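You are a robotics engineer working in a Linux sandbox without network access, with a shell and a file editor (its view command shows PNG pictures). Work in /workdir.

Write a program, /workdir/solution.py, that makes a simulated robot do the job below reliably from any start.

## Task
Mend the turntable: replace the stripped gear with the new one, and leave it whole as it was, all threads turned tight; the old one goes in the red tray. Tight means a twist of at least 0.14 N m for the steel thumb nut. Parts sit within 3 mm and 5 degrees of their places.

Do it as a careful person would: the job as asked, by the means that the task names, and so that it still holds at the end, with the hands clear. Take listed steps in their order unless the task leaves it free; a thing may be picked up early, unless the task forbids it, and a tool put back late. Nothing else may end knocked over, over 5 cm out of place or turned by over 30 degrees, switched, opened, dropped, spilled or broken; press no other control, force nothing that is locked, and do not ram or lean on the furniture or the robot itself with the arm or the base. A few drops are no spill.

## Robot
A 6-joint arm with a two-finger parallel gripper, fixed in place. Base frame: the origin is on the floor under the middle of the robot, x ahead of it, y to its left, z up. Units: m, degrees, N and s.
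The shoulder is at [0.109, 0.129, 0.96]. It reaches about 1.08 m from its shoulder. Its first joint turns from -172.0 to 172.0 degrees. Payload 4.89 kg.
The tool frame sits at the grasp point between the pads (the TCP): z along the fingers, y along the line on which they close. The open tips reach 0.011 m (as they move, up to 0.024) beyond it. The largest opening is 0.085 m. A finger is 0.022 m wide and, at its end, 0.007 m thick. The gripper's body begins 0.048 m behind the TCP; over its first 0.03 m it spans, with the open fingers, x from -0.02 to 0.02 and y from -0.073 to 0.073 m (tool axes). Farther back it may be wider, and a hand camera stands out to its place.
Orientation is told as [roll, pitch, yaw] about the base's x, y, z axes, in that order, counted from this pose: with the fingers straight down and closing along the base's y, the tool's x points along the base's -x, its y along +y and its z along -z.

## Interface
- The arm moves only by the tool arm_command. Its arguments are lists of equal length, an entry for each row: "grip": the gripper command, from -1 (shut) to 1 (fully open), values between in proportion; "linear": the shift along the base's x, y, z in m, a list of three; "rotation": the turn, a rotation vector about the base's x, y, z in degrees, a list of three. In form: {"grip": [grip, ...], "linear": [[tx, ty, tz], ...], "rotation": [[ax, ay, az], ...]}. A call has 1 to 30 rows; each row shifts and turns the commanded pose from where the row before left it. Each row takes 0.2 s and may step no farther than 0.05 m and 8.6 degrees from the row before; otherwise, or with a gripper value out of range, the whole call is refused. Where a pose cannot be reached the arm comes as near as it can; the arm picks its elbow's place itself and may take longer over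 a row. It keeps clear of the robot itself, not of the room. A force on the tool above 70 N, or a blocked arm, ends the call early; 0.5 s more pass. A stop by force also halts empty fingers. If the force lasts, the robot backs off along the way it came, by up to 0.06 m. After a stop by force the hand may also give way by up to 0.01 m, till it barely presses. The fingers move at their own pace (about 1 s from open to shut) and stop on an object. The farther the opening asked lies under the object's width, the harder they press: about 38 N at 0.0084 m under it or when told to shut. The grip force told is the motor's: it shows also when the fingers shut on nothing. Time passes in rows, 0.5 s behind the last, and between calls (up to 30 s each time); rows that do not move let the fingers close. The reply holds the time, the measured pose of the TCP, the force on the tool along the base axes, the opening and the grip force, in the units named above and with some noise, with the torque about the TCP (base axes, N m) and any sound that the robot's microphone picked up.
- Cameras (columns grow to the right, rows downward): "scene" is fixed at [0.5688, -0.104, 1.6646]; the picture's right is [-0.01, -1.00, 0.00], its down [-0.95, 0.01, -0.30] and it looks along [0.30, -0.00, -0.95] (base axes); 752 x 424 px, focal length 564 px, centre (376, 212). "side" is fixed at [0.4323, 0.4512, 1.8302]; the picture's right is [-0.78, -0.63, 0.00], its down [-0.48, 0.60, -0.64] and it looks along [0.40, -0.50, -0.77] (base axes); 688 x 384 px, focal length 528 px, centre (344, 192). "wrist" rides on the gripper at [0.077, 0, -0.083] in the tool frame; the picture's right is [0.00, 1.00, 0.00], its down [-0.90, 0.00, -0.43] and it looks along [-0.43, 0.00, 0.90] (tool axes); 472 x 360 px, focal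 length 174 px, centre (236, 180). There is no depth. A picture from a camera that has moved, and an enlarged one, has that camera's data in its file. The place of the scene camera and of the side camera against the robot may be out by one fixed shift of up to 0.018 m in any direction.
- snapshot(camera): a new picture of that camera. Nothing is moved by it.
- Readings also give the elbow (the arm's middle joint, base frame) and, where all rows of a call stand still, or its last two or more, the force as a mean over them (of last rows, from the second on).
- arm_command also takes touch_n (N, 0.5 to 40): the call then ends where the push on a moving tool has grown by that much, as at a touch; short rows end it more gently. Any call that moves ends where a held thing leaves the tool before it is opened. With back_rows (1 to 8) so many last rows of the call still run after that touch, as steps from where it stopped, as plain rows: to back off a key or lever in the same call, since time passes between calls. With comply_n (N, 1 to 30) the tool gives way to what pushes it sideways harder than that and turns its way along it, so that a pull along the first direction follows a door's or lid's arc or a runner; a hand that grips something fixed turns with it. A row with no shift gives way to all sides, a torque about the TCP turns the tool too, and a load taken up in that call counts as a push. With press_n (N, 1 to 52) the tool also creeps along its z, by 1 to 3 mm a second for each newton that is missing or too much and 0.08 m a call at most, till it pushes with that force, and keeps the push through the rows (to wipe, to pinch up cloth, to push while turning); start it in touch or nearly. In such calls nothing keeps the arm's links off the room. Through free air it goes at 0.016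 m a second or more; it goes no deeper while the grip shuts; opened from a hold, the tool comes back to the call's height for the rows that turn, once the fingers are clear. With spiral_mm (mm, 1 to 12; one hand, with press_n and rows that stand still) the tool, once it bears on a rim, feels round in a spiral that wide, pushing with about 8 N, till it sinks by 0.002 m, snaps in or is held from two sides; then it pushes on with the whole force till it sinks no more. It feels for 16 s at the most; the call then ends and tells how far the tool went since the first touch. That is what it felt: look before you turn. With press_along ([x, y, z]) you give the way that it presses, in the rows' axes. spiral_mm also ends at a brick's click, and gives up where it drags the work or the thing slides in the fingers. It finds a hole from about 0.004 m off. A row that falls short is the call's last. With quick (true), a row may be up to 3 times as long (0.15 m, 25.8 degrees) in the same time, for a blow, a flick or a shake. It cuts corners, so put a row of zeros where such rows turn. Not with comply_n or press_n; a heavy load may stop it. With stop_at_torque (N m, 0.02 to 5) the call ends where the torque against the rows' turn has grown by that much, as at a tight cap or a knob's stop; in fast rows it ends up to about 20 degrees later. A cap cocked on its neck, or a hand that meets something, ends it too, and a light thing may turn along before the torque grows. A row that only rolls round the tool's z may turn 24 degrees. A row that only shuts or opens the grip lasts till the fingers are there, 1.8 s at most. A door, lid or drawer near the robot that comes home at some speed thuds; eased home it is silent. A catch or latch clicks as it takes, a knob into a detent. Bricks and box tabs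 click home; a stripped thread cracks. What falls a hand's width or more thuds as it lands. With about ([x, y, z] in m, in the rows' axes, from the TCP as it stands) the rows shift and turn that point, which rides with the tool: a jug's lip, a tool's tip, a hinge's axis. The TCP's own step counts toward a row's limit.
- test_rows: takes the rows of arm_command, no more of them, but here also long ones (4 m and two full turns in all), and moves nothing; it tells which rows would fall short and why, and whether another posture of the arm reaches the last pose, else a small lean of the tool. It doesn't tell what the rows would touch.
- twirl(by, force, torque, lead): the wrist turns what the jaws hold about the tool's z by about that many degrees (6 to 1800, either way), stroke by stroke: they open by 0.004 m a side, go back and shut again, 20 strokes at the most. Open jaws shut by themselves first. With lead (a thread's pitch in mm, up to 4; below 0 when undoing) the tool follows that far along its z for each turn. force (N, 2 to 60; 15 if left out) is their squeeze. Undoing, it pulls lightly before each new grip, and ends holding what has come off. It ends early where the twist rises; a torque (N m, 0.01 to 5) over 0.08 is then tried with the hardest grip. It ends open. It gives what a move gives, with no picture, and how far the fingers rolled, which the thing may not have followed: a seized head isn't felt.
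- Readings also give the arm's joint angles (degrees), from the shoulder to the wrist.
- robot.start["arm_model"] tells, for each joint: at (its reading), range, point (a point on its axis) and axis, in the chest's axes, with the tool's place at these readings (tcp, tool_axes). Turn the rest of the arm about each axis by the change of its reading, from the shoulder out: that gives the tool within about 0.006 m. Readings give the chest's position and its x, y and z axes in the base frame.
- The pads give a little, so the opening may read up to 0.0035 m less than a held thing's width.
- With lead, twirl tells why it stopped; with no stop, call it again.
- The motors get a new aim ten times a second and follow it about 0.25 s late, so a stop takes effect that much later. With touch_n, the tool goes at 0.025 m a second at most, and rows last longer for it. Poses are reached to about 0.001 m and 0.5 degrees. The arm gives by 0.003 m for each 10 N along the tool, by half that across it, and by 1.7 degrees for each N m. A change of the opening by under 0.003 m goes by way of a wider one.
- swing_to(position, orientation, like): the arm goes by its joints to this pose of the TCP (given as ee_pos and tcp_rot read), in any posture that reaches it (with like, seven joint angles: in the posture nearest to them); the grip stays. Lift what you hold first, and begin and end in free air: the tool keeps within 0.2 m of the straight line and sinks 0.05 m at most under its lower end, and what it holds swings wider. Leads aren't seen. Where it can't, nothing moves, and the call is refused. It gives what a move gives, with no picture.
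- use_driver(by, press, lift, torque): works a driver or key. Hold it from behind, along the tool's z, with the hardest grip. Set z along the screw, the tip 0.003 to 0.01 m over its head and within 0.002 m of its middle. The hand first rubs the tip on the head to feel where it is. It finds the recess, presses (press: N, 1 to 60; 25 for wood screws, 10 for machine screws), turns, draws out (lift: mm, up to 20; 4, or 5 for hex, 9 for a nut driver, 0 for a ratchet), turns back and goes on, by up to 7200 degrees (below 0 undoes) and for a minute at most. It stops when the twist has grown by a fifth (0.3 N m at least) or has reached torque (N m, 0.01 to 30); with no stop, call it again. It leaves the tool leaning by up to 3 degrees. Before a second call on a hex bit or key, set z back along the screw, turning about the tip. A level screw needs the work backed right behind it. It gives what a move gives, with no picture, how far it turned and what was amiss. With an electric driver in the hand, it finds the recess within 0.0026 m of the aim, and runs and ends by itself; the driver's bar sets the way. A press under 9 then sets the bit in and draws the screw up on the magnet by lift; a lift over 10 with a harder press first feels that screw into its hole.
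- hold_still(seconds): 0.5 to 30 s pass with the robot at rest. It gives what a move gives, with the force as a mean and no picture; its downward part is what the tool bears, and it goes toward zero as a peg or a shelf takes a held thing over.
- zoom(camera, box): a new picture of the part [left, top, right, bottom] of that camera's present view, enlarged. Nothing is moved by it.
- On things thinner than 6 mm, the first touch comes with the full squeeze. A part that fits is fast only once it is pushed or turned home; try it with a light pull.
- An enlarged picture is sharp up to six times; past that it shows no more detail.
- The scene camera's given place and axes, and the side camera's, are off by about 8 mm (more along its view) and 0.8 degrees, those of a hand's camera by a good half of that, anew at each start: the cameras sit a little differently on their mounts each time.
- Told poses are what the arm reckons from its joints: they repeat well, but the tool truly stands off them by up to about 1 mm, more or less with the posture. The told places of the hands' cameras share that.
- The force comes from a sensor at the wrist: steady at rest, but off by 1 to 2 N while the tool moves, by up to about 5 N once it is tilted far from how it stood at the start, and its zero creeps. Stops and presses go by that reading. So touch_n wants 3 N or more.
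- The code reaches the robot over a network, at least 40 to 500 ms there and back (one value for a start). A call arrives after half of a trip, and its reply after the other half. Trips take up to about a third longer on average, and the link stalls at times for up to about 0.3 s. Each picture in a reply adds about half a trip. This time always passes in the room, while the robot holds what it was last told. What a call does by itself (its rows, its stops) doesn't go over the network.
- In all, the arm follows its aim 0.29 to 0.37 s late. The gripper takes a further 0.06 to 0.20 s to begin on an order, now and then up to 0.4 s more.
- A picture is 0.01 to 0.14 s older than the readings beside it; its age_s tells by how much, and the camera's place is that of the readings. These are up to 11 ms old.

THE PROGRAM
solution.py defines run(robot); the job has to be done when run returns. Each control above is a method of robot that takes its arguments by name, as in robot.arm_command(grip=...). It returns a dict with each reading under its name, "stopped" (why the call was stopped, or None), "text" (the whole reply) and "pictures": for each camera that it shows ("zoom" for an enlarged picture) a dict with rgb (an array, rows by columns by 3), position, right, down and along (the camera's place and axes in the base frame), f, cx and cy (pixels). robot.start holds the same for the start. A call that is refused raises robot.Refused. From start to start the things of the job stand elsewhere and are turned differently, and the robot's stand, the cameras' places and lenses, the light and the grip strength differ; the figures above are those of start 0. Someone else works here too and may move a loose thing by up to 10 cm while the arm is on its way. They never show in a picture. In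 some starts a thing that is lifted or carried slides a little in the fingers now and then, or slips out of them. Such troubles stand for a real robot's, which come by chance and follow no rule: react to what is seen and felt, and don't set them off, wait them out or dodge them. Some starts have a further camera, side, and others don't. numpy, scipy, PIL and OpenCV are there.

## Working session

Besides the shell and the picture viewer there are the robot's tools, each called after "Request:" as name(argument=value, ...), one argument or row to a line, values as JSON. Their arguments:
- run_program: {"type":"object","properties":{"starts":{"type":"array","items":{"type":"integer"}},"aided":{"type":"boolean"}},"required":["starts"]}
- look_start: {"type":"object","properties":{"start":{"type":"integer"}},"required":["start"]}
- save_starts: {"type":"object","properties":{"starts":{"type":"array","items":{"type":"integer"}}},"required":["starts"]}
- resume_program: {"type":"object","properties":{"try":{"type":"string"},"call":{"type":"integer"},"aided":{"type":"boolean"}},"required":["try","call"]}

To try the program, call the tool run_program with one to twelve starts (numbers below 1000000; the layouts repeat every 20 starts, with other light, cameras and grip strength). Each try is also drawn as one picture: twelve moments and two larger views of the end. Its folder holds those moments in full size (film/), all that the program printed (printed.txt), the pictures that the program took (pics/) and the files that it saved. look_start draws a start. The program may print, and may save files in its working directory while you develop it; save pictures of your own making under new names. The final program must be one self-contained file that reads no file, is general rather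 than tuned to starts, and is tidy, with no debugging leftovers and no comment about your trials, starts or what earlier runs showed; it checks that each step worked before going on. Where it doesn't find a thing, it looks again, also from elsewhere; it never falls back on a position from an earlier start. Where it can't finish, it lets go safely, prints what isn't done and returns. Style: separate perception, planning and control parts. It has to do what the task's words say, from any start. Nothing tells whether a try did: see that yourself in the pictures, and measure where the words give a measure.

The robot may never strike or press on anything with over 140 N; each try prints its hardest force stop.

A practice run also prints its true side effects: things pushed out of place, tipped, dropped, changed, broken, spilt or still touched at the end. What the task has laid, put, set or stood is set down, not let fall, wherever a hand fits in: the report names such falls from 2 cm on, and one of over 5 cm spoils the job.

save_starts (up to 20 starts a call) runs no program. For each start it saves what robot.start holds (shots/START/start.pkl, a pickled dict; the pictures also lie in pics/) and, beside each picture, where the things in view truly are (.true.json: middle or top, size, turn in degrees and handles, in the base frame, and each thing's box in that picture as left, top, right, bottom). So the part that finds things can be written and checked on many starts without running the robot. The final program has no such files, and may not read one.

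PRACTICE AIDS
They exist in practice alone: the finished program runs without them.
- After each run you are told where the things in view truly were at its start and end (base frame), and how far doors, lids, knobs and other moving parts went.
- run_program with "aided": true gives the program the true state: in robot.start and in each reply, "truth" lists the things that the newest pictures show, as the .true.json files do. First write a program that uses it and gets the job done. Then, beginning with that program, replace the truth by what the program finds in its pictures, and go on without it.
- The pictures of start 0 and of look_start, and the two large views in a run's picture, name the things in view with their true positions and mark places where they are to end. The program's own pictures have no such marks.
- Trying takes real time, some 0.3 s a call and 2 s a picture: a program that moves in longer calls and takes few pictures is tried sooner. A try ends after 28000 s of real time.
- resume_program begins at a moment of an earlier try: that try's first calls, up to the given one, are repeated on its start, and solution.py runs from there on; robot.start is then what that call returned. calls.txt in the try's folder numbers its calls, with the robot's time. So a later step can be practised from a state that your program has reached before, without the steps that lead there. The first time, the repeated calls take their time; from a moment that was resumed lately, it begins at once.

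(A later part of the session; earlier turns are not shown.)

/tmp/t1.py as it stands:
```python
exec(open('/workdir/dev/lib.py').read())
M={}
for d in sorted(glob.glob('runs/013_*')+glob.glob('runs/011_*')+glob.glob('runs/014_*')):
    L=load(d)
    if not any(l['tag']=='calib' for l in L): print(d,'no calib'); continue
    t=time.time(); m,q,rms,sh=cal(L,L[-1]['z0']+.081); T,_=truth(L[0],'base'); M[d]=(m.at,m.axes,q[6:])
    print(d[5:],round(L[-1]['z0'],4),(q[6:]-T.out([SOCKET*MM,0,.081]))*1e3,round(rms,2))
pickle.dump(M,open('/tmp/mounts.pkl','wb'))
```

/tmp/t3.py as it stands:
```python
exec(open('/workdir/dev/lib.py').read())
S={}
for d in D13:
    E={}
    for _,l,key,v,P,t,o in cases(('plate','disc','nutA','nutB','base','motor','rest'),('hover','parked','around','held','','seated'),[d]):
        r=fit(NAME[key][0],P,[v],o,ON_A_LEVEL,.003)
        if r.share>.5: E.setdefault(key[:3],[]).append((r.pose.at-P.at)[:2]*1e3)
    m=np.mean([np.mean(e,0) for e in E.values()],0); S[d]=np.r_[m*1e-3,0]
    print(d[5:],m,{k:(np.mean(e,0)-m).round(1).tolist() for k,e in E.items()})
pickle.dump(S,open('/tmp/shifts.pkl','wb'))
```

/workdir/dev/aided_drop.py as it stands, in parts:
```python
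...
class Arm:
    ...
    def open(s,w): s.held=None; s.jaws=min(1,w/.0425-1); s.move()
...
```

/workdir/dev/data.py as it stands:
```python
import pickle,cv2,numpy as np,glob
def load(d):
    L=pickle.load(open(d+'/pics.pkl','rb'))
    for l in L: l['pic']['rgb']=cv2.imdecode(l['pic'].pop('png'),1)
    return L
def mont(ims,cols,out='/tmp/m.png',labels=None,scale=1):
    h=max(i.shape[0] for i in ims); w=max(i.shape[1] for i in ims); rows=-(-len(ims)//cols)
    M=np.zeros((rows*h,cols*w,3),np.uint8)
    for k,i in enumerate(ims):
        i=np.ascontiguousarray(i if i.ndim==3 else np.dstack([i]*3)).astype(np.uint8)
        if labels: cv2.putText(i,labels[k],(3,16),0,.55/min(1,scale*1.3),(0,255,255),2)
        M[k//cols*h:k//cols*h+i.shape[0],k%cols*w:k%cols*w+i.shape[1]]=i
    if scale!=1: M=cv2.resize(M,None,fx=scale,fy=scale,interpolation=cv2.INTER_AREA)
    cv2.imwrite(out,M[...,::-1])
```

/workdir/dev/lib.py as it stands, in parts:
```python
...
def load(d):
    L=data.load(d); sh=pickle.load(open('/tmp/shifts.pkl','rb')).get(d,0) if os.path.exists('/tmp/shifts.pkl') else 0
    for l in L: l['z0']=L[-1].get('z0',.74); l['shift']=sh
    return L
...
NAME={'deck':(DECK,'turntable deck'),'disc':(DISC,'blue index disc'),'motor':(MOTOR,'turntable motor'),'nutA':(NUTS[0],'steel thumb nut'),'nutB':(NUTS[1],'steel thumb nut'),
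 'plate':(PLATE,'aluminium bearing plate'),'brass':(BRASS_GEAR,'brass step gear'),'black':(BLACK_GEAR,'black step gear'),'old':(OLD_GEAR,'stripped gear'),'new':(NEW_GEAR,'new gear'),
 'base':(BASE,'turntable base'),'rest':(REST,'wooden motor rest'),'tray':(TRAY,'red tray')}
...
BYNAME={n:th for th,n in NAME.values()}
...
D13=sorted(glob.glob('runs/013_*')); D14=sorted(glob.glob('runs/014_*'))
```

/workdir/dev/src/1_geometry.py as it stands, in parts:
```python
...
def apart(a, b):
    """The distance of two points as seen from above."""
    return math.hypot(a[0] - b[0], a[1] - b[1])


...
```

```bash
cd /workdir && grep -H "MOVED\|ELSEW\|GONE\|SLID\|DROPPED\|lies" runs/01[13]_*/printed.txt | cut -c6-200; python3 - <<'EOF'
exec(open('/workdir/dev/lib.py').read())
for d in D13+['runs/011_start31','runs/011_start20']:
    L=load(d); last={}
    for i,l in enumerate(L):
        for t in l['truth']:
            if 'centre' in t and t['foot_top_z'][0]<.7435 and t['name']!='steel thumb nut':
                p=last.get(t['name'])
                if p and apart(p[0],t['centre'])>.01 and not (l['tag'].split()[0] in('held','parked') and NAME[l['tag'].split()[1]][1]==t['name']):
                    print(d[5:],t['name'],p[0],'->',t['centre'],'last seen',p[1],p[2],'now',i,l['tag'],l['pos'],'prev',L[i-1]['tag'])
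                last[t['name']]=(t['centre'],i,l['tag'])
EOF
```

```text
011_start20/printed.txt:MOVED red tray [0.    0.    0.011] survey 3.5 [0.8402, -0.18, 1.0007]
011_start20/printed.txt:MOVED red tray [ 0.     0.    -0.011] survey 5.4 [0.8398, 0.0209, 1.0]
011_start20/printed.txt:MOVED red tray [0.    0.    0.011] calib 7.7 [0.8806, -0.1904, 0.9206]
011_start20/printed.txt:MOVED red tray [ 0.     0.    -0.011] calib 10.9 [0.7808, -0.1294, 0.871]
011_start20/printed.txt:MOVED red tray [0.    0.    0.011] calib 10.9 [0.7808, -0.1294, 0.871]
011_start20/printed.txt:MOVED red tray [ 0.     0.    -0.011] calib 12.4 [0.8692, -0.0593, 0.8713]
011_start20/printed.txt:MOVED red tray [0.    0.    0.011] calib 12.4 [0.8692, -0.0593, 0.8713]
011_start20/printed.txt:MOVED red tray [ 0.     0.    -0.011] calib 15.6 [0.8397, -0.1305, 0.8661]
011_start20/printed.txt:MOVED red tray [0.    0.    0.011] calib 15.6 [0.8397, -0.1305, 0.8661]
011_start20/printed.txt:MOVED red tray [ 0.     0.    -0.011] calib 18.8 [0.8899, -0.1997, 0.8811]
011_start20/printed.txt:MOVED red tray [0.    0.    0.011] calib 18.8 [0.8899, -0.1997, 0.8811]
011_start20/printed.txt:MOVED red tray [ 0.     0.    -0.011] calib 20.4 [0.7904, -0.1187, 0.9213]
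011_start20/printed.txt:MOVED red tray [0.    0.    0.011] calib 20.4 [0.7904, -0.1187, 0.9213]
011_start20/printed.txt:MOVED red tray [ 0.     0.    -0.011] calib 23.1 [0.8399, -0.1297, 0.8706]
011_start20/printed.txt:MOVED red tray [0.    0.    0.011] calib 23.1 [0.8399, -0.1297, 0.8706]
011_start20/printed.txt:MOVED red tray [ 0.     0.    -0.011] base 32.8 [0.8402, -0.0426, 0.8619]
011_start20/printed.txt:MOVED red tray [0.    0.    0.011] base 32.8 [0.8402, -0.0426, 0.8619]
011_start20/printed.txt:MOVED red tray [ 0.     0.    -0.011] around deck 41.2 [0.8401, -0.0426, 0.8295]
011_start20/printed.txt:MOVED red tray [0.    0.    0.011] around deck 41.2 [0.8401, -0.0426, 0.8295]
011_start20/printed.txt:MOVED red tray [ 0.     0.    -0.011] held deck 45.7 [0.8399, 0.1306, 0.8529]
011_start20/printed.txt:MOVED red tray [0.    0.    0.011] base 56.6 [0.8407, -0.0428, 0.8618]
011_start20/printed.txt:MOVED red tray [ 0.     0.    -0.011] around disc 65.0 [0.8405, -0.0425, 0.8185]
011_start20/printed.txt:MOVED red tray [0.    0.    0.011] around disc 65.0 [0.8405, -0.0425, 0.8185]
011_start20/printed.txt:MOVED red tray [ 0.     0.    -0.011] held disc 70.9 [0.7328, 0.1747, 0.8502]
011_start20/printed.txt:MOVED red tray [0.    0.    0.011] rest 83.7 [0.9636, -0.1576, 0.862]
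011_start20/printed.txt:MOVED red tray [ 0.     0.    -0.011] base 85.9 [0.8383, -0.1315, 0.8624]
011_start20/printed.txt:MOVED red tray [0.    0.    0.011] base 85.9 [0.8383, -0.1315, 0.8624]
011_start20/printed.txt:MOVED red tray [ 0.     0.    -0.011] around motor 95.6 [0.8379, -0.1293, 0.8266]
011_start20/printed.txt:MOVED red tray [0.    0.    0.011] around motor 95.6 [0.8379, -0.1293, 0.8266]
011_start20/printed.txt:MOVED red tray [ 0.     0.    -0.011] held motor 100.9 [0.9631, -0.1603, 0.883]
011_start20/printed.txt:MOVED red tray [0.    0.    0.011] held motor 100.9 [0.9631, -0.1603, 0.883]
011_start20/printed.txt:MOVED red tray [ 0.     0.    -0.011] parked motor 112.2 [0.9627, -0.1595, 0.8618]
011_start20/printed.txt:MOVED red tray [0.    0.    0.011] parked motor 112.2 [0.9627, -0.1595, 0.8618]
011_start20/printed.txt:MOVED red tray [ 0.     0.    -0.011] base 115.0 [0.8393, 0.0129, 0.8625]
011_start20/printed.txt:MOVED red tray [0.    0.    0.011] base 228.3 [0.8399, -0.1735, 0.8626]
011_start20/printed.txt:MOVED red tray [ 0.     0.    -0.011] held nutB 329.6 [0.7323, 0.1105, 0.8546]
011_start20/printed.txt:MOVED red tray [0.    0.    0.011] base 341.3 [0.8395, -0.0792, 0.8626]
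011_start20/printed.txt:MOVED red tray [ 0.     0.    -0.011] around plate 350.8 [0.8405, -0.081, 0.8032]
011_start20/printed.txt:MOVED red tray [0.    0.    0.011] around plate 350.8 [0.8405, -0.081, 0.8032]
011_start20/printed.txt:MOVED red tray [ 0.     0.    -0.011] held plate 356.2 [0.7323, -0.0699, 0.8492]
011_start20/printed.txt:MOVED red tray [0.    0.    0.011] held plate 356.2 [0.7323, -0.0699, 0.8492]
011_start20/printed.txt:MOVED red tray [ 0.     0.    -0.011] parked plate 365.5 [0.7329, -0.0705, 0.8625]
011_start20/printed.txt:MOVED red tray [0.    0.    0.011] parked plate 365.5 [0.7329, -0.0705, 0.8625]
011_start20/printed.txt:MOVED red tray [ 0.     0.    -0.011] base 366.9 [0.84, -0.1058, 0.8609]
011_start20/printed.txt:MOVED red tray [0.    0.    0.011] base 366.9 [0.84, -0.1058, 0.8609]
011_start20/printed.txt:MOVED red tray [ 0.     0.    -0.011] around brass 375.3 [0.8399, -0.1049, 0.7938]
011_start20/printed.txt:MOVED red tray [0.    0.    0.011] around brass 375.3 [0.8399, -0.1049, 0.7938]
011_start20/printed.txt:MOVED red tray [ 0.     0.    -0.011] held brass 382.4 [0.7316, 0.2357, 0.8605]
011_start20/printed.txt:MOVED red tray [0.    0.    0.011] base 393.6 [0.8401, -0.0771, 0.8614]
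011_start20/printed.txt:MOVED red tray [ 0.     0.    -0.011] around black 402.5 [0.8402, -0.0771, 0.7851]
011_start20/printed.txt:MOVED red tray [0.    0.    0.011] around black 402.5 [0.8402, -0.0771, 0.7851]
011_start20/printed.txt:MOVED red tray [ 0.     0.    -0.011] held black 409.4 [0.93, 0.0898, 0.8608]
011_start20/printed.txt:MOVED red tray [0.    0.    0.011] tray 422.3 [0.819, -0.2843, 0.9005]
011_start20/printed.txt:MOVED red tray [ 0.     0.    -0.011] base 425.4 [0.8401, -0.0424, 0.8621]
011_start20/printed.txt:MOVED red tray [0.    0.    0.011] base 425.4 [0.8401, -0.0424, 0.8621]
011_start20/printed.txt:MOVED red tray [ 0.     0.    -0.011] around old 435.2 [0.8402, -0.0426, 0.793]
011_start20/printed.txt:MOVED red tray [0.    0.    0.011] around old 435.2 [0.8402, -0.0426, 0.793]
011_start20/printed.txt:MOVED red tray [ 0.     0.    -0.011] search tray 439.0 [0.8404, -0.0429, 0.8528]
011_start20/printed.txt:MOVED red tray [0.    0.    0.011] search tray 439.0 [0.8404, -0.0429, 0.8528]
011_start20/printed.txt:MOVED red tray [ 0.     0.    -0.011] held old 442.4 [0.8184, -0.2845, 0.869]
011_start20/printed.txt:MOVED red tray [0.    0.    0.011] held old 442.4 [0.8184, -0.2845, 0.869]
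011_start20/printed.txt:MOVED red tray [ 0.     0.    -0.011] parked old 451.6 [0.8195, -0.284, 0.8614]
011_start20/printed.txt:MOVED red tray [0.    0.    0.011] parked old 451.6 [0.8195, -0.284, 0.8614]
011_start20/printed.txt:MOVED red tray [ 0.     0.    -0.011] hover new 454.1 [0.9571, -0.2931, 0.862]
011_start20/printed.txt:MOVED red tray [0.    0.    0.011] hover new 454.1 [0.9571, -0.2931, 0.862]
011_start20/printed.txt:MOVED red tray [ 0.     0.    -0.011] around new 463.9 [0.9583, -0.2917, 0.7823]
011_start20/printed.txt:MOVED red tray [0.    0.    0.011] around new 463.9 [0.9583, -0.2917, 0.7823]
011_start20/printed.txt:MOVED red tray [ 0.     0.    -0.011] held new 470.8 [0.8366, -0.0399, 0.8703]
011_start20/printed.txt:MOVED red tray [0.    0.    0.011] held new 470.8 [0.8366, -0.0399, 0.8703]
011_start20/printed.txt:SLID new [-2.3  2.2 -0.9] 3 470.8
011_start20/printed.txt:DROPPED new None 472.4 [0.086 0.092 0.13 ]
011_start20/printed.txt:MOVED red tray [ 0.     0.    -0.011] search new 475.6 [0.9257, 0.0119, 0.94]
011_start20/printed.txt:   lies (array([0.062, 0.071, 0.037]), 51.0, 16)
011_start31/printed.txt:MOVED red tray [0.    0.    0.011] survey 2.9 [0.7401, -0.0291, 0.9995]
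011_start31/printed.txt:MOVED red tray [ 0.     0.    -0.011] survey 5.0 [0.7399, 0.1694, 0.9993]
011_start31/printed.txt:MOVED red tray [0.    0.    0.011] calib 7.3 [0.7798, -0.0396, 0.9218]
011_start31/printed.txt:MOVED red tray [ 0.     0.    -0.011] calib 10.7 [0.6804, 0.021, 0.8715]
011_start31/printed.txt:MOVED red tray [0.    0.    0.011] calib 10.7 [0.6804, 0.021, 0.8715]
011_start31/printed.txt:MOVED red tray [ 0.     0.    -0.011] calib 12.4 [0.7695, 0.0913, 0.8702]
011_start31/printed.txt:MOVED red tray [0.    0.    0.011] calib 12.4 [0.7695, 0.0913, 0.8702]
011_start31/printed.txt:MOVED red tray [ 0.     0.    -0.011] calib 15.7 [0.7405, 0.0196, 0.8665]
011_start31/printed.txt:MOVED red tray [0.    0.    0.011] calib 15.7 [0.7405, 0.0196, 0.8665]
011_start31/printed.txt:MOVED red tray [ 0.     0.    -0.011] calib 19.0 [0.7891, -0.0493, 0.8809]
011_start31/printed.txt:MOVED red tray [0.    0.    0.011] calib 19.0 [0.7891, -0.0493, 0.8809]
011_start31/printed.txt:MOVED red tray [ 0.     0.    -0.011] calib 20.7 [0.6899, 0.0308, 0.921]
011_start31/printed.txt:MOVED red tray [0.    0.    0.011] calib 20.7 [0.6899, 0.0308, 0.921]
011_start31/printed.txt:MOVED red tray [ 0.     0.    -0.011] calib 23.6 [0.7412, 0.0196, 0.8709]
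011_start31/printed.txt:MOVED red tray [0.    0.    0.011] calib 23.6 [0.7412, 0.0196, 0.8709]
011_start31/printed.txt:MOVED red tray [ 0.     0.    -0.011] base 34.1 [0.7397, 0.1072, 0.8616]
011_start31/printed.txt:MOVED red tray [0.    0.    0.011] base 34.1 [0.7397, 0.1072, 0.8616]
011_start31/printed.txt:MOVED red tray [ 0.     0.    -0.011] around deck 43.3 [0.7396, 0.1082, 0.829]
011_start31/printed.txt:MOVED red tray [0.    0.    0.011] around deck 43.3 [0.7396, 0.1082, 0.829]
011_start31/printed.txt:MOVED red tray [ 0.     0.    -0.011] held deck 48.3 [0.7401, 0.2809, 0.8534]
011_start31/printed.txt:MOVED red tray [0.    0.    0.011] base 60.1 [0.74, 0.1067, 0.8614]
011_start31/printed.txt:MOVED red tray [ 0.     0.    -0.011] around disc 69.0 [0.7394, 0.1081, 0.8186]
011_start31/printed.txt:MOVED red tray [0.    0.    0.011] around disc 69.0 [0.7394, 0.1081, 0.8186]
011_start31/printed.txt:MOVED red tray [ 0.     0.    -0.011] held disc 75.6 [0.6317, 0.3257, 0.8512]
011_start31/printed.txt:MOVED red tray [0.    0.    0.011] rest 88.7 [0.8657, -0.0102, 0.8627]
011_start31/printed.txt:MOVED red tray [ 0.     0.    -0.011] base 90.4 [0.7391, 0.0207, 0.8617]
011_start31/printed.txt:MOVED red tray [0.    0.    0.011] base 90.4 [0.7391, 0.0207, 0.8617]
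011_start31/printed.txt:MOVED red tray [ 0.     0.    -0.011] around motor 99.9 [0.7394, 0.0204, 0.8237]
011_start31/printed.txt:MOVED red tray [0.    0.    0.011] around motor 99.9 [0.7394, 0.0204, 0.8237]
011_start31/printed.txt:MOVED red tray [ 0.     0.    -0.011] held motor 105.7 [0.8645, -0.0103, 0.8809]
011_start31/printed.txt:MOVED red tray [0.    0.    0.011] held motor 105.7 [0.8645, -0.0103, 0.8809]
011_start31/printed.txt:MOVED red tray [ 0.     0.    -0.011] parked motor 117.5 [0.8644, -0.0098, 0.8622]
011_start31/printed.txt:MOVED red tray [0.    0.    0.011] parked motor 117.5 [0.8644, -0.0098, 0.8622]
011_start31/printed.txt:MOVED red tray [ 0.     0.    -0.011] base 120.7 [0.7398, 0.1626, 0.8618]
011_start31/printed.txt:MOVED red tray [0.    0.    0.011] base 241.9 [0.7401, -0.0229, 0.8624]
011_start31/printed.txt:MOVED red tray [ 0.     0.    -0.011] held nutB 347.8 [0.6323, 0.2611, 0.8541]
011_start31/printed.txt:MOVED red tray [0.    0.    0.011] base 358.6 [0.7404, 0.07, 0.8632]
011_start31/printed.txt:MOVED red tray [ 0.     0.    -0.011] around plate 368.5 [0.7408, 0.0699, 0.8031]
011_start31/printed.txt:MOVED red tray [0.    0.    0.011] around plate 368.5 [0.7408, 0.0699, 0.8031]
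011_start31/printed.txt:MOVED red tray [ 0.     0.    -0.011] held plate 374.3 [0.6322, 0.0804, 0.8486]
011_start31/printed.txt:MOVED red tray [0.    0.    0.011] held plate 374.3 [0.6322, 0.0804, 0.8486]
011_start31/printed.txt:MOVED red tray [ 0.     0.    -0.011] parked plate 382.8 [0.6322, 0.0801, 0.8614]
011_start31/printed.txt:MOVED red tray [0.    0.    0.011] parked plate 382.8 [0.6322, 0.0801, 0.8614]
011_start31/printed.txt:MOVED red tray [ 0.     0.    -0.011] base 384.3 [0.7403, 0.0441, 0.8615]
011_start31/printed.txt:MOVED red tray [0.    0.    0.011] base 384.3 [0.7403, 0.0441, 0.8615]
011_start31/printed.txt:MOVED red tray [ 0.     0.    -0.011] around brass 393.7 [0.74, 0.0441, 0.794]
011_start31/printed.txt:MOVED red tray [0.    0.    0.011] around brass 393.7 [0.74, 0.0441, 0.794]
011_start31/printed.txt:MOVED red tray [ 0.     0.    -0.011] held brass 401.4 [0.6325, 0.3853, 0.8608]
011_start31/printed.txt:MOVED red tray [0.    0.    0.011] base 413.7 [0.7402, 0.0733, 0.8617]
011_start31/printed.txt:MOVED red tray [ 0.     0.    -0.011] around black 423.1 [0.7402, 0.0739, 0.7846]
011_start31/printed.txt:MOVED red tray [0.    0.    0.011] around black 423.1 [0.7402, 0.0739, 0.7846]
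011_start31/printed.txt:MOVED red tray [ 0.     0.    -0.011] held black 430.3 [0.8299, 0.2407, 0.8607]
011_start31/printed.txt:MOVED red tray [0.    0.    0.011] tray 443.9 [0.6952, -0.1563, 0.9008]
011_start31/printed.txt:MOVED red tray [ 0.     0.    -0.011] base 447.0 [0.7409, 0.1088, 0.8614]
011_start31/printed.txt:MOVED red tray [0.    0.    0.011] base 447.0 [0.7409, 0.1088, 0.8614]
011_start31/printed.txt:MOVED red tray [ 0.     0.    -0.011] around old 457.7 [0.7402, 0.1074, 0.793]
011_start31/printed.txt:MOVED red tray [0.    0.    0.011] around old 457.7 [0.7402, 0.1074, 0.793]
011_start31/printed.txt:MOVED red tray [ 0.     0.    -0.011] search tray 461.6 [0.7399, 0.1073, 0.8527]
011_start31/printed.txt:MOVED red tray [0.    0.    0.011] search tray 461.6 [0.7399, 0.1073, 0.8527]
011_start31/printed.txt:MOVED red tray [ 0.     0.    -0.011] held old 465.2 [0.6952, -0.1557, 0.8688]
011_start31/printed.txt:MOVED red tray [0.    0.    0.011] held old 465.2 [0.6952, -0.1557, 0.8688]
011_start31/printed.txt:MOVED red tray [ 0.     0.    -0.011] parked old 475.4 [0.6956, -0.1558, 0.8628]
011_start31/printed.txt:MOVED red tray [0.    0.    0.011] parked old 475.4 [0.6956, -0.1558, 0.8628]
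011_start31/printed.txt:MOVED red tray [ 0.     0.    -0.011] hover new 478.3 [0.9485, -0.1609, 0.8608]
011_start31/printed.txt:MOVED red tray [0.    0.    0.011] hover new 478.3 [0.9485, -0.1609, 0.8608]
011_start31/printed.txt:MOVED red tray [ 0.     0.    -0.011] around new 488.8 [0.9495, -0.1613, 0.7823]
011_start31/printed.txt:MOVED red tray [0.    0.    0.011] around new 488.8 [0.9495, -0.1613, 0.7823]
011_start31/printed.txt:MOVED red tray [ 0.     0.    -0.011] held new 496.5 [0.7395, 0.1076, 0.8702]
011_start31/printed.txt:MOVED red tray [0.    0.    0.011] held new 496.5 [0.7395, 0.1076, 0.8702]
011_start31/printed.txt:MOVED red tray [ 0.     0.    -0.011] seated new 507.2 [0.7389, 0.1066, 0.8616]
011_start31/printed.txt:MOVED red tray [0.    0.    0.011] seated new 507.2 [0.7389, 0.1066, 0.8616]
011_start31/printed.txt:MOVED red tray [ 0.     0.    -0.011] hover black 510.1 [0.8304, 0.2413, 0.8617]
011_start31/printed.txt:MOVED red tray [0.    0.    0.011] held black 527.3 [0.7399, 0.0734, 0.8616]
011_start31/printed.txt:MOVED red tray [ 0.     0.    -0.011] seated black 539.9 [0.7394, 0.0742, 0.8624]
011_start31/printed.txt:MOVED red tray [0.    0.    0.011] seated black 539.9 [0.7394, 0.0742, 0.8624]
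011_start31/printed.txt:MOVED red tray [ 0.     0.    -0.011] hover brass 542.6 [0.6324, 0.3855, 0.8614]
011_start31/printed.txt:MOVED red tray [0.    0.    0.011] held brass 559.6 [0.7402, 0.0439, 0.8618]
011_start31/printed.txt:MOVED red tray [ 0.     0.    -0.011] seated brass 571.0 [0.7394, 0.045, 0.8619]
< truncated lines 152-1073 >
...switch cap [0.81, 0.375, 0.748] -> [0.87, 0.375, 0.748] last seen 30 held plate now 30 held plate [0.6322, 0.0804, 0.8486] prev around plate
011_start31 black switch cap [0.87, 0.375, 0.748] -> [0.81, 0.375, 0.748] last seen 30 held plate now 31 parked plate [0.6322, 0.0801, 0.8614] prev held plate
011_start31 black switch cap [0.81, 0.375, 0.748] -> [0.87, 0.375, 0.748] last seen 31 parked plate now 31 parked plate [0.6322, 0.0801, 0.8614] prev held plate
011_start31 black switch cap [0.87, 0.375, 0.748] -> [0.81, 0.375, 0.748] last seen 31 parked plate now 32 base [0.7403, 0.0441, 0.8615] prev parked plate
011_start31 black switch cap [0.81, 0.375, 0.748] -> [0.87, 0.375, 0.748] last seen 33 around brass now 33 around brass [0.74, 0.0441, 0.794] prev base
011_start31 black switch cap [0.87, 0.375, 0.748] -> [0.81, 0.375, 0.748] last seen 33 around brass now 34 held brass [0.6325, 0.3853, 0.8608] prev around brass
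011_start31 black switch cap [0.81, 0.375, 0.748] -> [0.87, 0.375, 0.748] last seen 34 held brass now 34 held brass [0.6325, 0.3853, 0.8608] prev around brass
011_start31 black switch cap [0.87, 0.375, 0.748] -> [0.81, 0.375, 0.748] last seen 34 held brass now 35 parked brass [0.6321, 0.385, 0.8617] prev held brass
011_start31 black switch cap [0.81, 0.375, 0.748] -> [0.87, 0.375, 0.748] last seen 35 parked brass now 35 parked brass [0.6321, 0.385, 0.8617] prev held brass
011_start31 black switch cap [0.87, 0.375, 0.748] -> [0.81, 0.375, 0.748] last seen 35 parked brass now 36 base [0.7402, 0.0733, 0.8617] prev parked brass
011_start31 black switch cap [0.81, 0.375, 0.748] -> [0.87, 0.375, 0.748] last seen 36 base now 36 base [0.7402, 0.0733, 0.8617] prev parked brass
011_start31 black switch cap [0.87, 0.375, 0.748] -> [0.81, 0.375, 0.748] last seen 36 base now 37 around black [0.7402, 0.0739, 0.7846] prev base
011_start31 black switch cap [0.81, 0.375, 0.748] -> [0.87, 0.375, 0.748] last seen 37 around black now 37 around black [0.7402, 0.0739, 0.7846] prev base
011_start31 black switch cap [0.87, 0.375, 0.748] -> [0.81, 0.375, 0.748] last seen 37 around black now 38 held black [0.8299, 0.2407, 0.8607] prev around black
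011_start31 black switch cap [0.81, 0.375, 0.748] -> [0.87, 0.375, 0.748] last seen 38 held black now 38 held black [0.8299, 0.2407, 0.8607] prev around black
011_start31 black switch cap [0.87, 0.375, 0.748] -> [0.81, 0.375, 0.748] last seen 38 held black now 39 parked black [0.8297, 0.2403, 0.8614] prev held black
011_start31 black switch cap [0.81, 0.375, 0.748] -> [0.87, 0.375, 0.748] last seen 39 parked black now 39 parked black [0.8297, 0.2403, 0.8614] prev held black
011_start31 black switch cap [0.87, 0.375, 0.748] -> [0.81, 0.375, 0.748] last seen 39 parked black now 41 base [0.7409, 0.1088, 0.8614] prev tray
011_start31 black switch cap [0.81, 0.375, 0.748] -> [0.87, 0.375, 0.748] last seen 41 base now 41 base [0.7409, 0.1088, 0.8614] prev tray
011_start31 black switch cap [0.87, 0.375, 0.748] -> [0.81, 0.375, 0.748] last seen 41 base now 42 around old [0.7402, 0.1074, 0.793] prev base
011_start31 black switch cap [0.81, 0.375, 0.748] -> [0.87, 0.375, 0.748] last seen 42 around old now 42 around old [0.7402, 0.1074, 0.793] prev base
011_start31 black switch cap [0.87, 0.375, 0.748] -> [0.81, 0.375, 0.748] last seen 42 around old now 43 search tray [0.7399, 0.1073, 0.8527] prev around old
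011_start31 black switch cap [0.81, 0.375, 0.748] -> [0.87, 0.375, 0.748] last seen 50 hover black now 50 hover black [0.8304, 0.2413, 0.8617] prev seated new
011_start31 black switch cap [0.87, 0.375, 0.748] -> [0.81, 0.375, 0.748] last seen 50 hover black now 51 around black [0.8301, 0.2406, 0.7733] prev hover black
011_start31 black switch cap [0.81, 0.375, 0.748] -> [0.87, 0.375, 0.748] last seen 51 around black now 51 around black [0.8301, 0.2406, 0.7733] prev hover black
011_start31 black switch cap [0.87, 0.375, 0.748] -> [0.81, 0.375, 0.748] last seen 51 around black now 52 held black [0.7399, 0.0734, 0.8616] prev around black
011_start31 black switch cap [0.81, 0.375, 0.748] -> [0.87, 0.375, 0.748] last seen 54 hover brass now 54 hover brass [0.6324, 0.3855, 0.8614] prev seated black
011_start31 black switch cap [0.87, 0.375, 0.748] -> [0.81, 0.375, 0.748] last seen 54 hover brass now 55 around brass [0.632, 0.3854, 0.7732] prev hover brass
011_start31 black switch cap [0.81, 0.375, 0.748] -> [0.87, 0.375, 0.748] last seen 55 around brass now 55 around brass [0.632, 0.3854, 0.7732] prev hover brass
011_start31 black switch cap [0.87, 0.375, 0.748] -> [0.81, 0.375, 0.748] last seen 55 around brass now 56 held brass [0.7402, 0.0439, 0.8618] prev around brass
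011_start31 black switch cap [0.81, 0.375, 0.748] -> [0.87, 0.375, 0.748] last seen 62 hover nutA now 62 hover nutA [0.6321, 0.2152, 0.8624] prev seated plate
011_start31 black switch cap [0.87, 0.375, 0.748] -> [0.81, 0.375, 0.748] last seen 62 hover nutA now 63 around nutA [0.632, 0.215, 0.7653] prev hover nutA
011_start31 black switch cap [0.81, 0.375, 0.748] -> [0.87, 0.375, 0.748] last seen 63 around nutA now 63 around nutA [0.632, 0.215, 0.7653] prev hover nutA
011_start31 black switch cap [0.87, 0.375, 0.748] -> [0.81, 0.375, 0.748] last seen 63 around nutA now 64 held nutA [0.7411, 0.1624, 0.8539] prev around nutA
011_start31 black switch cap [0.81, 0.375, 0.748] -> [0.87, 0.375, 0.748] last seen 64 held nutA now 64 held nutA [0.7411, 0.1624, 0.8539] prev around nutA
011_start31 black switch cap [0.87, 0.375, 0.748] -> [0.81, 0.375, 0.748] last seen 64 held nutA now 65 seated nutA [0.7395, 0.1623, 0.8607] prev held nutA
011_start31 black switch cap [0.81, 0.375, 0.748] -> [0.87, 0.375, 0.748] last seen 65 seated nutA now 65 seated nutA [0.7395, 0.1623, 0.8607] prev held nutA
011_start31 black switch cap [0.87, 0.375, 0.748] -> [0.81, 0.375, 0.748] last seen 65 seated nutA now 66 hover nutB [0.6313, 0.2591, 0.8614] prev seated nutA
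011_start31 black switch cap [0.81, 0.375, 0.748] -> [0.87, 0.375, 0.748] last seen 66 hover nutB now 66 hover nutB [0.6313, 0.2591, 0.8614] prev seated nutA
011_start31 black switch cap [0.87, 0.375, 0.748] -> [0.81, 0.375, 0.748] last seen 66 hover nutB now 67 around nutB [0.6321, 0.2602, 0.7664] prev hover nutB
011_start31 black switch cap [0.81, 0.375, 0.748] -> [0.87, 0.375, 0.748] last seen 67 around nutB now 67 around nutB [0.6321, 0.2602, 0.7664] prev hover nutB
011_start31 black switch cap [0.87, 0.375, 0.748] -> [0.81, 0.375, 0.748] last seen 67 around nutB now 74 hover disc [0.6304, 0.3253, 0.8618] prev seated motor
011_start31 black switch cap [0.81, 0.375, 0.748] -> [0.87, 0.375, 0.748] last seen 74 hover disc now 74 hover disc [0.6304, 0.3253, 0.8618] prev seated motor
011_start31 blue index disc [0.631, 0.324, 0.744] -> [0.608, 0.23, 0.744] last seen 74 hover disc now 75 around disc [0.6316, 0.3241, 0.7638] prev hover disc
011_start31 black switch cap [0.87, 0.375, 0.748] -> [0.81, 0.375, 0.748] last seen 74 hover disc now 75 around disc [0.6316, 0.3241, 0.7638] prev hover disc
011_start31 black switch cap [0.81, 0.375, 0.748] -> [0.87, 0.375, 0.748] last seen 75 around disc now 75 around disc [0.6316, 0.3241, 0.7638] prev hover disc
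011_start31 black switch cap [0.87, 0.375, 0.748] -> [0.81, 0.375, 0.748] last seen 75 around disc now 76 hover disc [0.6324, 0.3253, 0.8625] prev around disc
011_start31 black switch cap [0.81, 0.375, 0.748] -> [0.87, 0.375, 0.748] last seen 76 hover disc now 76 hover disc [0.6324, 0.3253, 0.8625] prev around disc
011_start31 black switch cap [0.87, 0.375, 0.748] -> [0.81, 0.375, 0.748] last seen 76 hover disc now 77 search disc [0.6324, 0.3253, 0.8625] prev hover disc
011_start31 black switch cap [0.81, 0.375, 0.748] -> [0.87, 0.375, 0.748] last seen 77 search disc now 77 search disc [0.6324, 0.3253, 0.8625] prev hover disc
011_start31 black switch cap [0.87, 0.375, 0.748] -> [0.81, 0.375, 0.748] last seen 77 search disc now 78 hover disc [0.6078, 0.2288, 0.8616] prev search disc
011_start31 black switch cap [0.81, 0.375, 0.748] -> [0.87, 0.375, 0.748] last seen 78 hover disc now 78 hover disc [0.6078, 0.2288, 0.8616] prev search disc
011_start31 black switch cap [0.87, 0.375, 0.748] -> [0.81, 0.375, 0.748] last seen 78 hover disc now 79 around disc [0.6083, 0.2294, 0.7629] prev hover disc
011_start31 black switch cap [0.81, 0.375, 0.748] -> [0.87, 0.375, 0.748] last seen 79 around disc now 79 around disc [0.6083, 0.2294, 0.7629] prev hover disc
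011_start31 black switch cap [0.87, 0.375, 0.748] -> [0.81, 0.375, 0.748] last seen 79 around disc now 80 held disc [0.741, 0.1071, 0.8503] prev around disc
011_start31 black switch cap [0.81, 0.375, 0.748] -> [0.87, 0.375, 0.748] last seen 80 held disc now 80 held disc [0.741, 0.1071, 0.8503] prev around disc
011_start31 black switch cap [0.87, 0.375, 0.748] -> [0.81, 0.375, 0.748] last seen 80 held disc now 81 seated disc [0.7402, 0.1064, 0.86] prev held disc
011_start31 black switch cap [0.81, 0.375, 0.748] -> [0.87, 0.375, 0.748] last seen 82 hover deck now 82 hover deck [0.7408, 0.2792, 0.8614] prev seated disc
011_start31 black switch cap [0.87, 0.375, 0.748] -> [0.81, 0.375, 0.748] last seen 82 hover deck now 83 around deck [0.7404, 0.2812, 0.7652] prev hover deck
011_start31 black switch cap [0.81, 0.375, 0.748] -> [0.87, 0.375, 0.748] last seen 83 around deck now 83 around deck [0.7404, 0.2812, 0.7652] prev hover deck
011_start31 black switch cap [0.87, 0.375, 0.748] -> [0.81, 0.375, 0.748] last seen 83 around deck now 84 held deck [0.7405, 0.1085, 0.8529] prev around deck
011_start31 black switch cap [0.81, 0.375, 0.748] -> [0.87, 0.375, 0.748] last seen 84 held deck now 84 held deck [0.7405, 0.1085, 0.8529] prev around deck
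011_start31 black switch cap [0.87, 0.375, 0.748] -> [0.81, 0.375, 0.748] last seen 84 held deck now 85 seated deck [0.7392, 0.1089, 0.8624] prev held deck
011_start31 black switch cap [0.81, 0.375, 0.748] -> [0.87, 0.375, 0.748] last seen 85 seated deck now 85 seated deck [0.7392, 0.1089, 0.8624] prev held deck
011_start31 black switch cap [0.87, 0.375, 0.748] -> [0.81, 0.375, 0.748] last seen 85 seated deck now 86 end [0.6899, 0.0698, 0.9894] prev seated deck
011_start31 black switch cap [0.81, 0.375, 0.748] -> [0.87, 0.375, 0.748] last seen 86 end now 86 end [0.6899, 0.0698, 0.9894] prev seated deck
011_start20 black switch cap [0.91, 0.225, 0.748] -> [0.97, 0.225, 0.748] last seen 1 survey now 1 survey [0.8398, 0.0209, 1.0] prev survey
011_start20 black switch cap [0.97, 0.225, 0.748] -> [0.91, 0.225, 0.748] last seen 1 survey now 4 calib [0.8692, -0.0593, 0.8713] prev calib
011_start20 black switch cap [0.91, 0.225, 0.748] -> [0.97, 0.225, 0.748] last seen 11 held deck now 11 held deck [0.8399, 0.1306, 0.8529] prev around deck
011_start20 black switch cap [0.97, 0.225, 0.748] -> [0.91, 0.225, 0.748] last seen 11 held deck now 12 parked deck [0.8402, 0.1306, 0.8623] prev held deck
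011_start20 black switch cap [0.91, 0.225, 0.748] -> [0.97, 0.225, 0.748] last seen 12 parked deck now 12 parked deck [0.8402, 0.1306, 0.8623] prev held deck
011_start20 black switch cap [0.97, 0.225, 0.748] -> [0.91, 0.225, 0.748] last seen 12 parked deck now 13 base [0.8407, -0.0428, 0.8618] prev parked deck
011_start20 black switch cap [0.91, 0.225, 0.748] -> [0.97, 0.225, 0.748] last seen 15 held disc now 15 held disc [0.7328, 0.1747, 0.8502] prev around disc
011_start20 black switch cap [0.97, 0.225, 0.748] -> [0.91, 0.225, 0.748] last seen 15 held disc now 16 parked disc [0.7319, 0.1748, 0.8623] prev held disc
011_start20 black switch cap [0.91, 0.225, 0.748] -> [0.97, 0.225, 0.748] last seen 16 parked disc now 16 parked disc [0.7319, 0.1748, 0.8623] prev held disc
011_start20 black switch cap [0.97, 0.225, 0.748] -> [0.91, 0.225, 0.748] last seen 16 parked disc now 22 base [0.8393, 0.0129, 0.8625] prev parked motor
011_start20 black switch cap [0.91, 0.225, 0.748] -> [0.97, 0.225, 0.748] last seen 22 base now 22 base [0.8393, 0.0129, 0.8625] prev parked motor
011_start20 black switch cap [0.97, 0.225, 0.748] -> [0.91, 0.225, 0.748] last seen 22 base now 23 held nutA [0.7323, 0.0642, 0.8543] prev base
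011_start20 black switch cap [0.91, 0.225, 0.748] -> [0.97, 0.225, 0.748] last seen 23 held nutA now 23 held nutA [0.7323, 0.0642, 0.8543] prev base
011_start20 black switch cap [0.97, 0.225, 0.748] -> [0.91, 0.225, 0.748] last seen 23 held nutA now 24 parked nutA [0.732, 0.0649, 0.8623] prev held nutA
011_start20 black switch cap [0.91, 0.225, 0.748] -> [0.97, 0.225, 0.748] last seen 24 parked nutA now 24 parked nutA [0.732, 0.0649, 0.8623] prev held nutA
011_start20 black switch cap [0.97, 0.225, 0.748] -> [0.91, 0.225, 0.748] last seen 24 parked nutA now 26 held nutB [0.7323, 0.1105, 0.8546] prev base
011_start20 black switch cap [0.91, 0.225, 0.748] -> [0.97, 0.225, 0.748] last seen 26 held nutB now 26 held nutB [0.7323, 0.1105, 0.8546] prev base
011_start20 black switch cap [0.97, 0.225, 0.748] -> [0.91, 0.225, 0.748] last seen 26 held nutB now 27 parked nutB [0.7318, 0.1094, 0.8621] prev held nutB
011_start20 black switch cap [0.91, 0.225, 0.748] -> [0.97, 0.225, 0.748] last seen 27 parked nutB now 27 parked nutB [0.7318, 0.1094, 0.8621] prev held nutB
011_start20 black switch cap [0.97, 0.225, 0.748] -> [0.91, 0.225, 0.748] last seen 27 parked nutB now 28 base [0.8395, -0.0792, 0.8626] prev parked nutB
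011_start20 black switch cap [0.91, 0.225, 0.748] -> [0.97, 0.225, 0.748] last seen 34 held brass now 34 held brass [0.7316, 0.2357, 0.8605] prev around brass
011_start20 black switch cap [0.97, 0.225, 0.748] -> [0.91, 0.225, 0.748] last seen 34 held brass now 35 parked brass [0.7324, 0.2359, 0.8622] prev held brass
011_start20 black switch cap [0.91, 0.225, 0.748] -> [0.97, 0.225, 0.748] last seen 35 parked brass now 35 parked brass [0.7324, 0.2359, 0.8622] prev held brass
011_start20 black switch cap [0.97, 0.225, 0.748] -> [0.91, 0.225, 0.748] last seen 35 parked brass now 36 base [0.8401, -0.0771, 0.8614] prev parked brass
011_start20 black switch cap [0.91, 0.225, 0.748] -> [0.97, 0.225, 0.748] last seen 38 held black now 38 held black [0.93, 0.0898, 0.8608] prev around black
011_start20 black switch cap [0.97, 0.225, 0.748] -> [0.91, 0.225, 0.748] last seen 38 held black now 39 parked black [0.9305, 0.0902, 0.8615] prev held black
011_start20 black switch cap [0.91, 0.225, 0.748] -> [0.97, 0.225, 0.748] last seen 39 parked black now 39 parked black [0.9305, 0.0902, 0.8615] prev held black
011_start20 black switch cap [0.97, 0.225, 0.748] -> [0.91, 0.225, 0.748] last seen 39 parked black now 41 base [0.8401, -0.0424, 0.8621] prev tray
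011_start20 new gear [0.962, -0.294, 0.771] -> [0.902, -0.009, 0.777] last seen 47 around new now 49 search new [0.9257, 0.0119, 0.94] prev held new
011_start20 black switch cap [0.91, 0.225, 0.748] -> [0.97, 0.225, 0.748] last seen 49 search new now 49 search new [0.9257, 0.0119, 0.94] prev held new
```

```bash
cd /workdir
cp /tmp/t1.py dev/t_mounts.py; cp /tmp/t3.py dev/t_shifts.py; cp /tmp/mounts.pkl /tmp/shifts.pkl dev/
python3 - <<'EOF' | head -12
exec(open('/workdir/dev/lib.py').read())
for d in D13:
    L=load(d); last={}
    for i,l in enumerate(L):
        for t in l['truth']:
            if 'centre' in t and t['name'] in BYNAME and t['foot_top_z'][0]<.7435 and t['name']!='steel thumb nut':
                p=last.get(t['name'])
                if p and apart(p[0],t['centre'])>.01:
                    print(d[5:],t['name'],(np.array(t['centre'])-p[0])[:2],'last',p[1],p[2],'now',i,l['tag'],'dist',round(apart(l['pos'],p[0]),2))
                last[t['name']]=(t['centre'],i,l['tag'])
EOF
```

```text
013_start23 new gear [-0.06 -0.04] last 45 parked old now 46 hover new dist 0.0
013_start26 black step gear [-0.   -0.09] last 50 hover black now 51 around black dist 0.0
013_start38 new gear [0.01 0.32] last 47 around new now 49 parked new dist 0.32
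```

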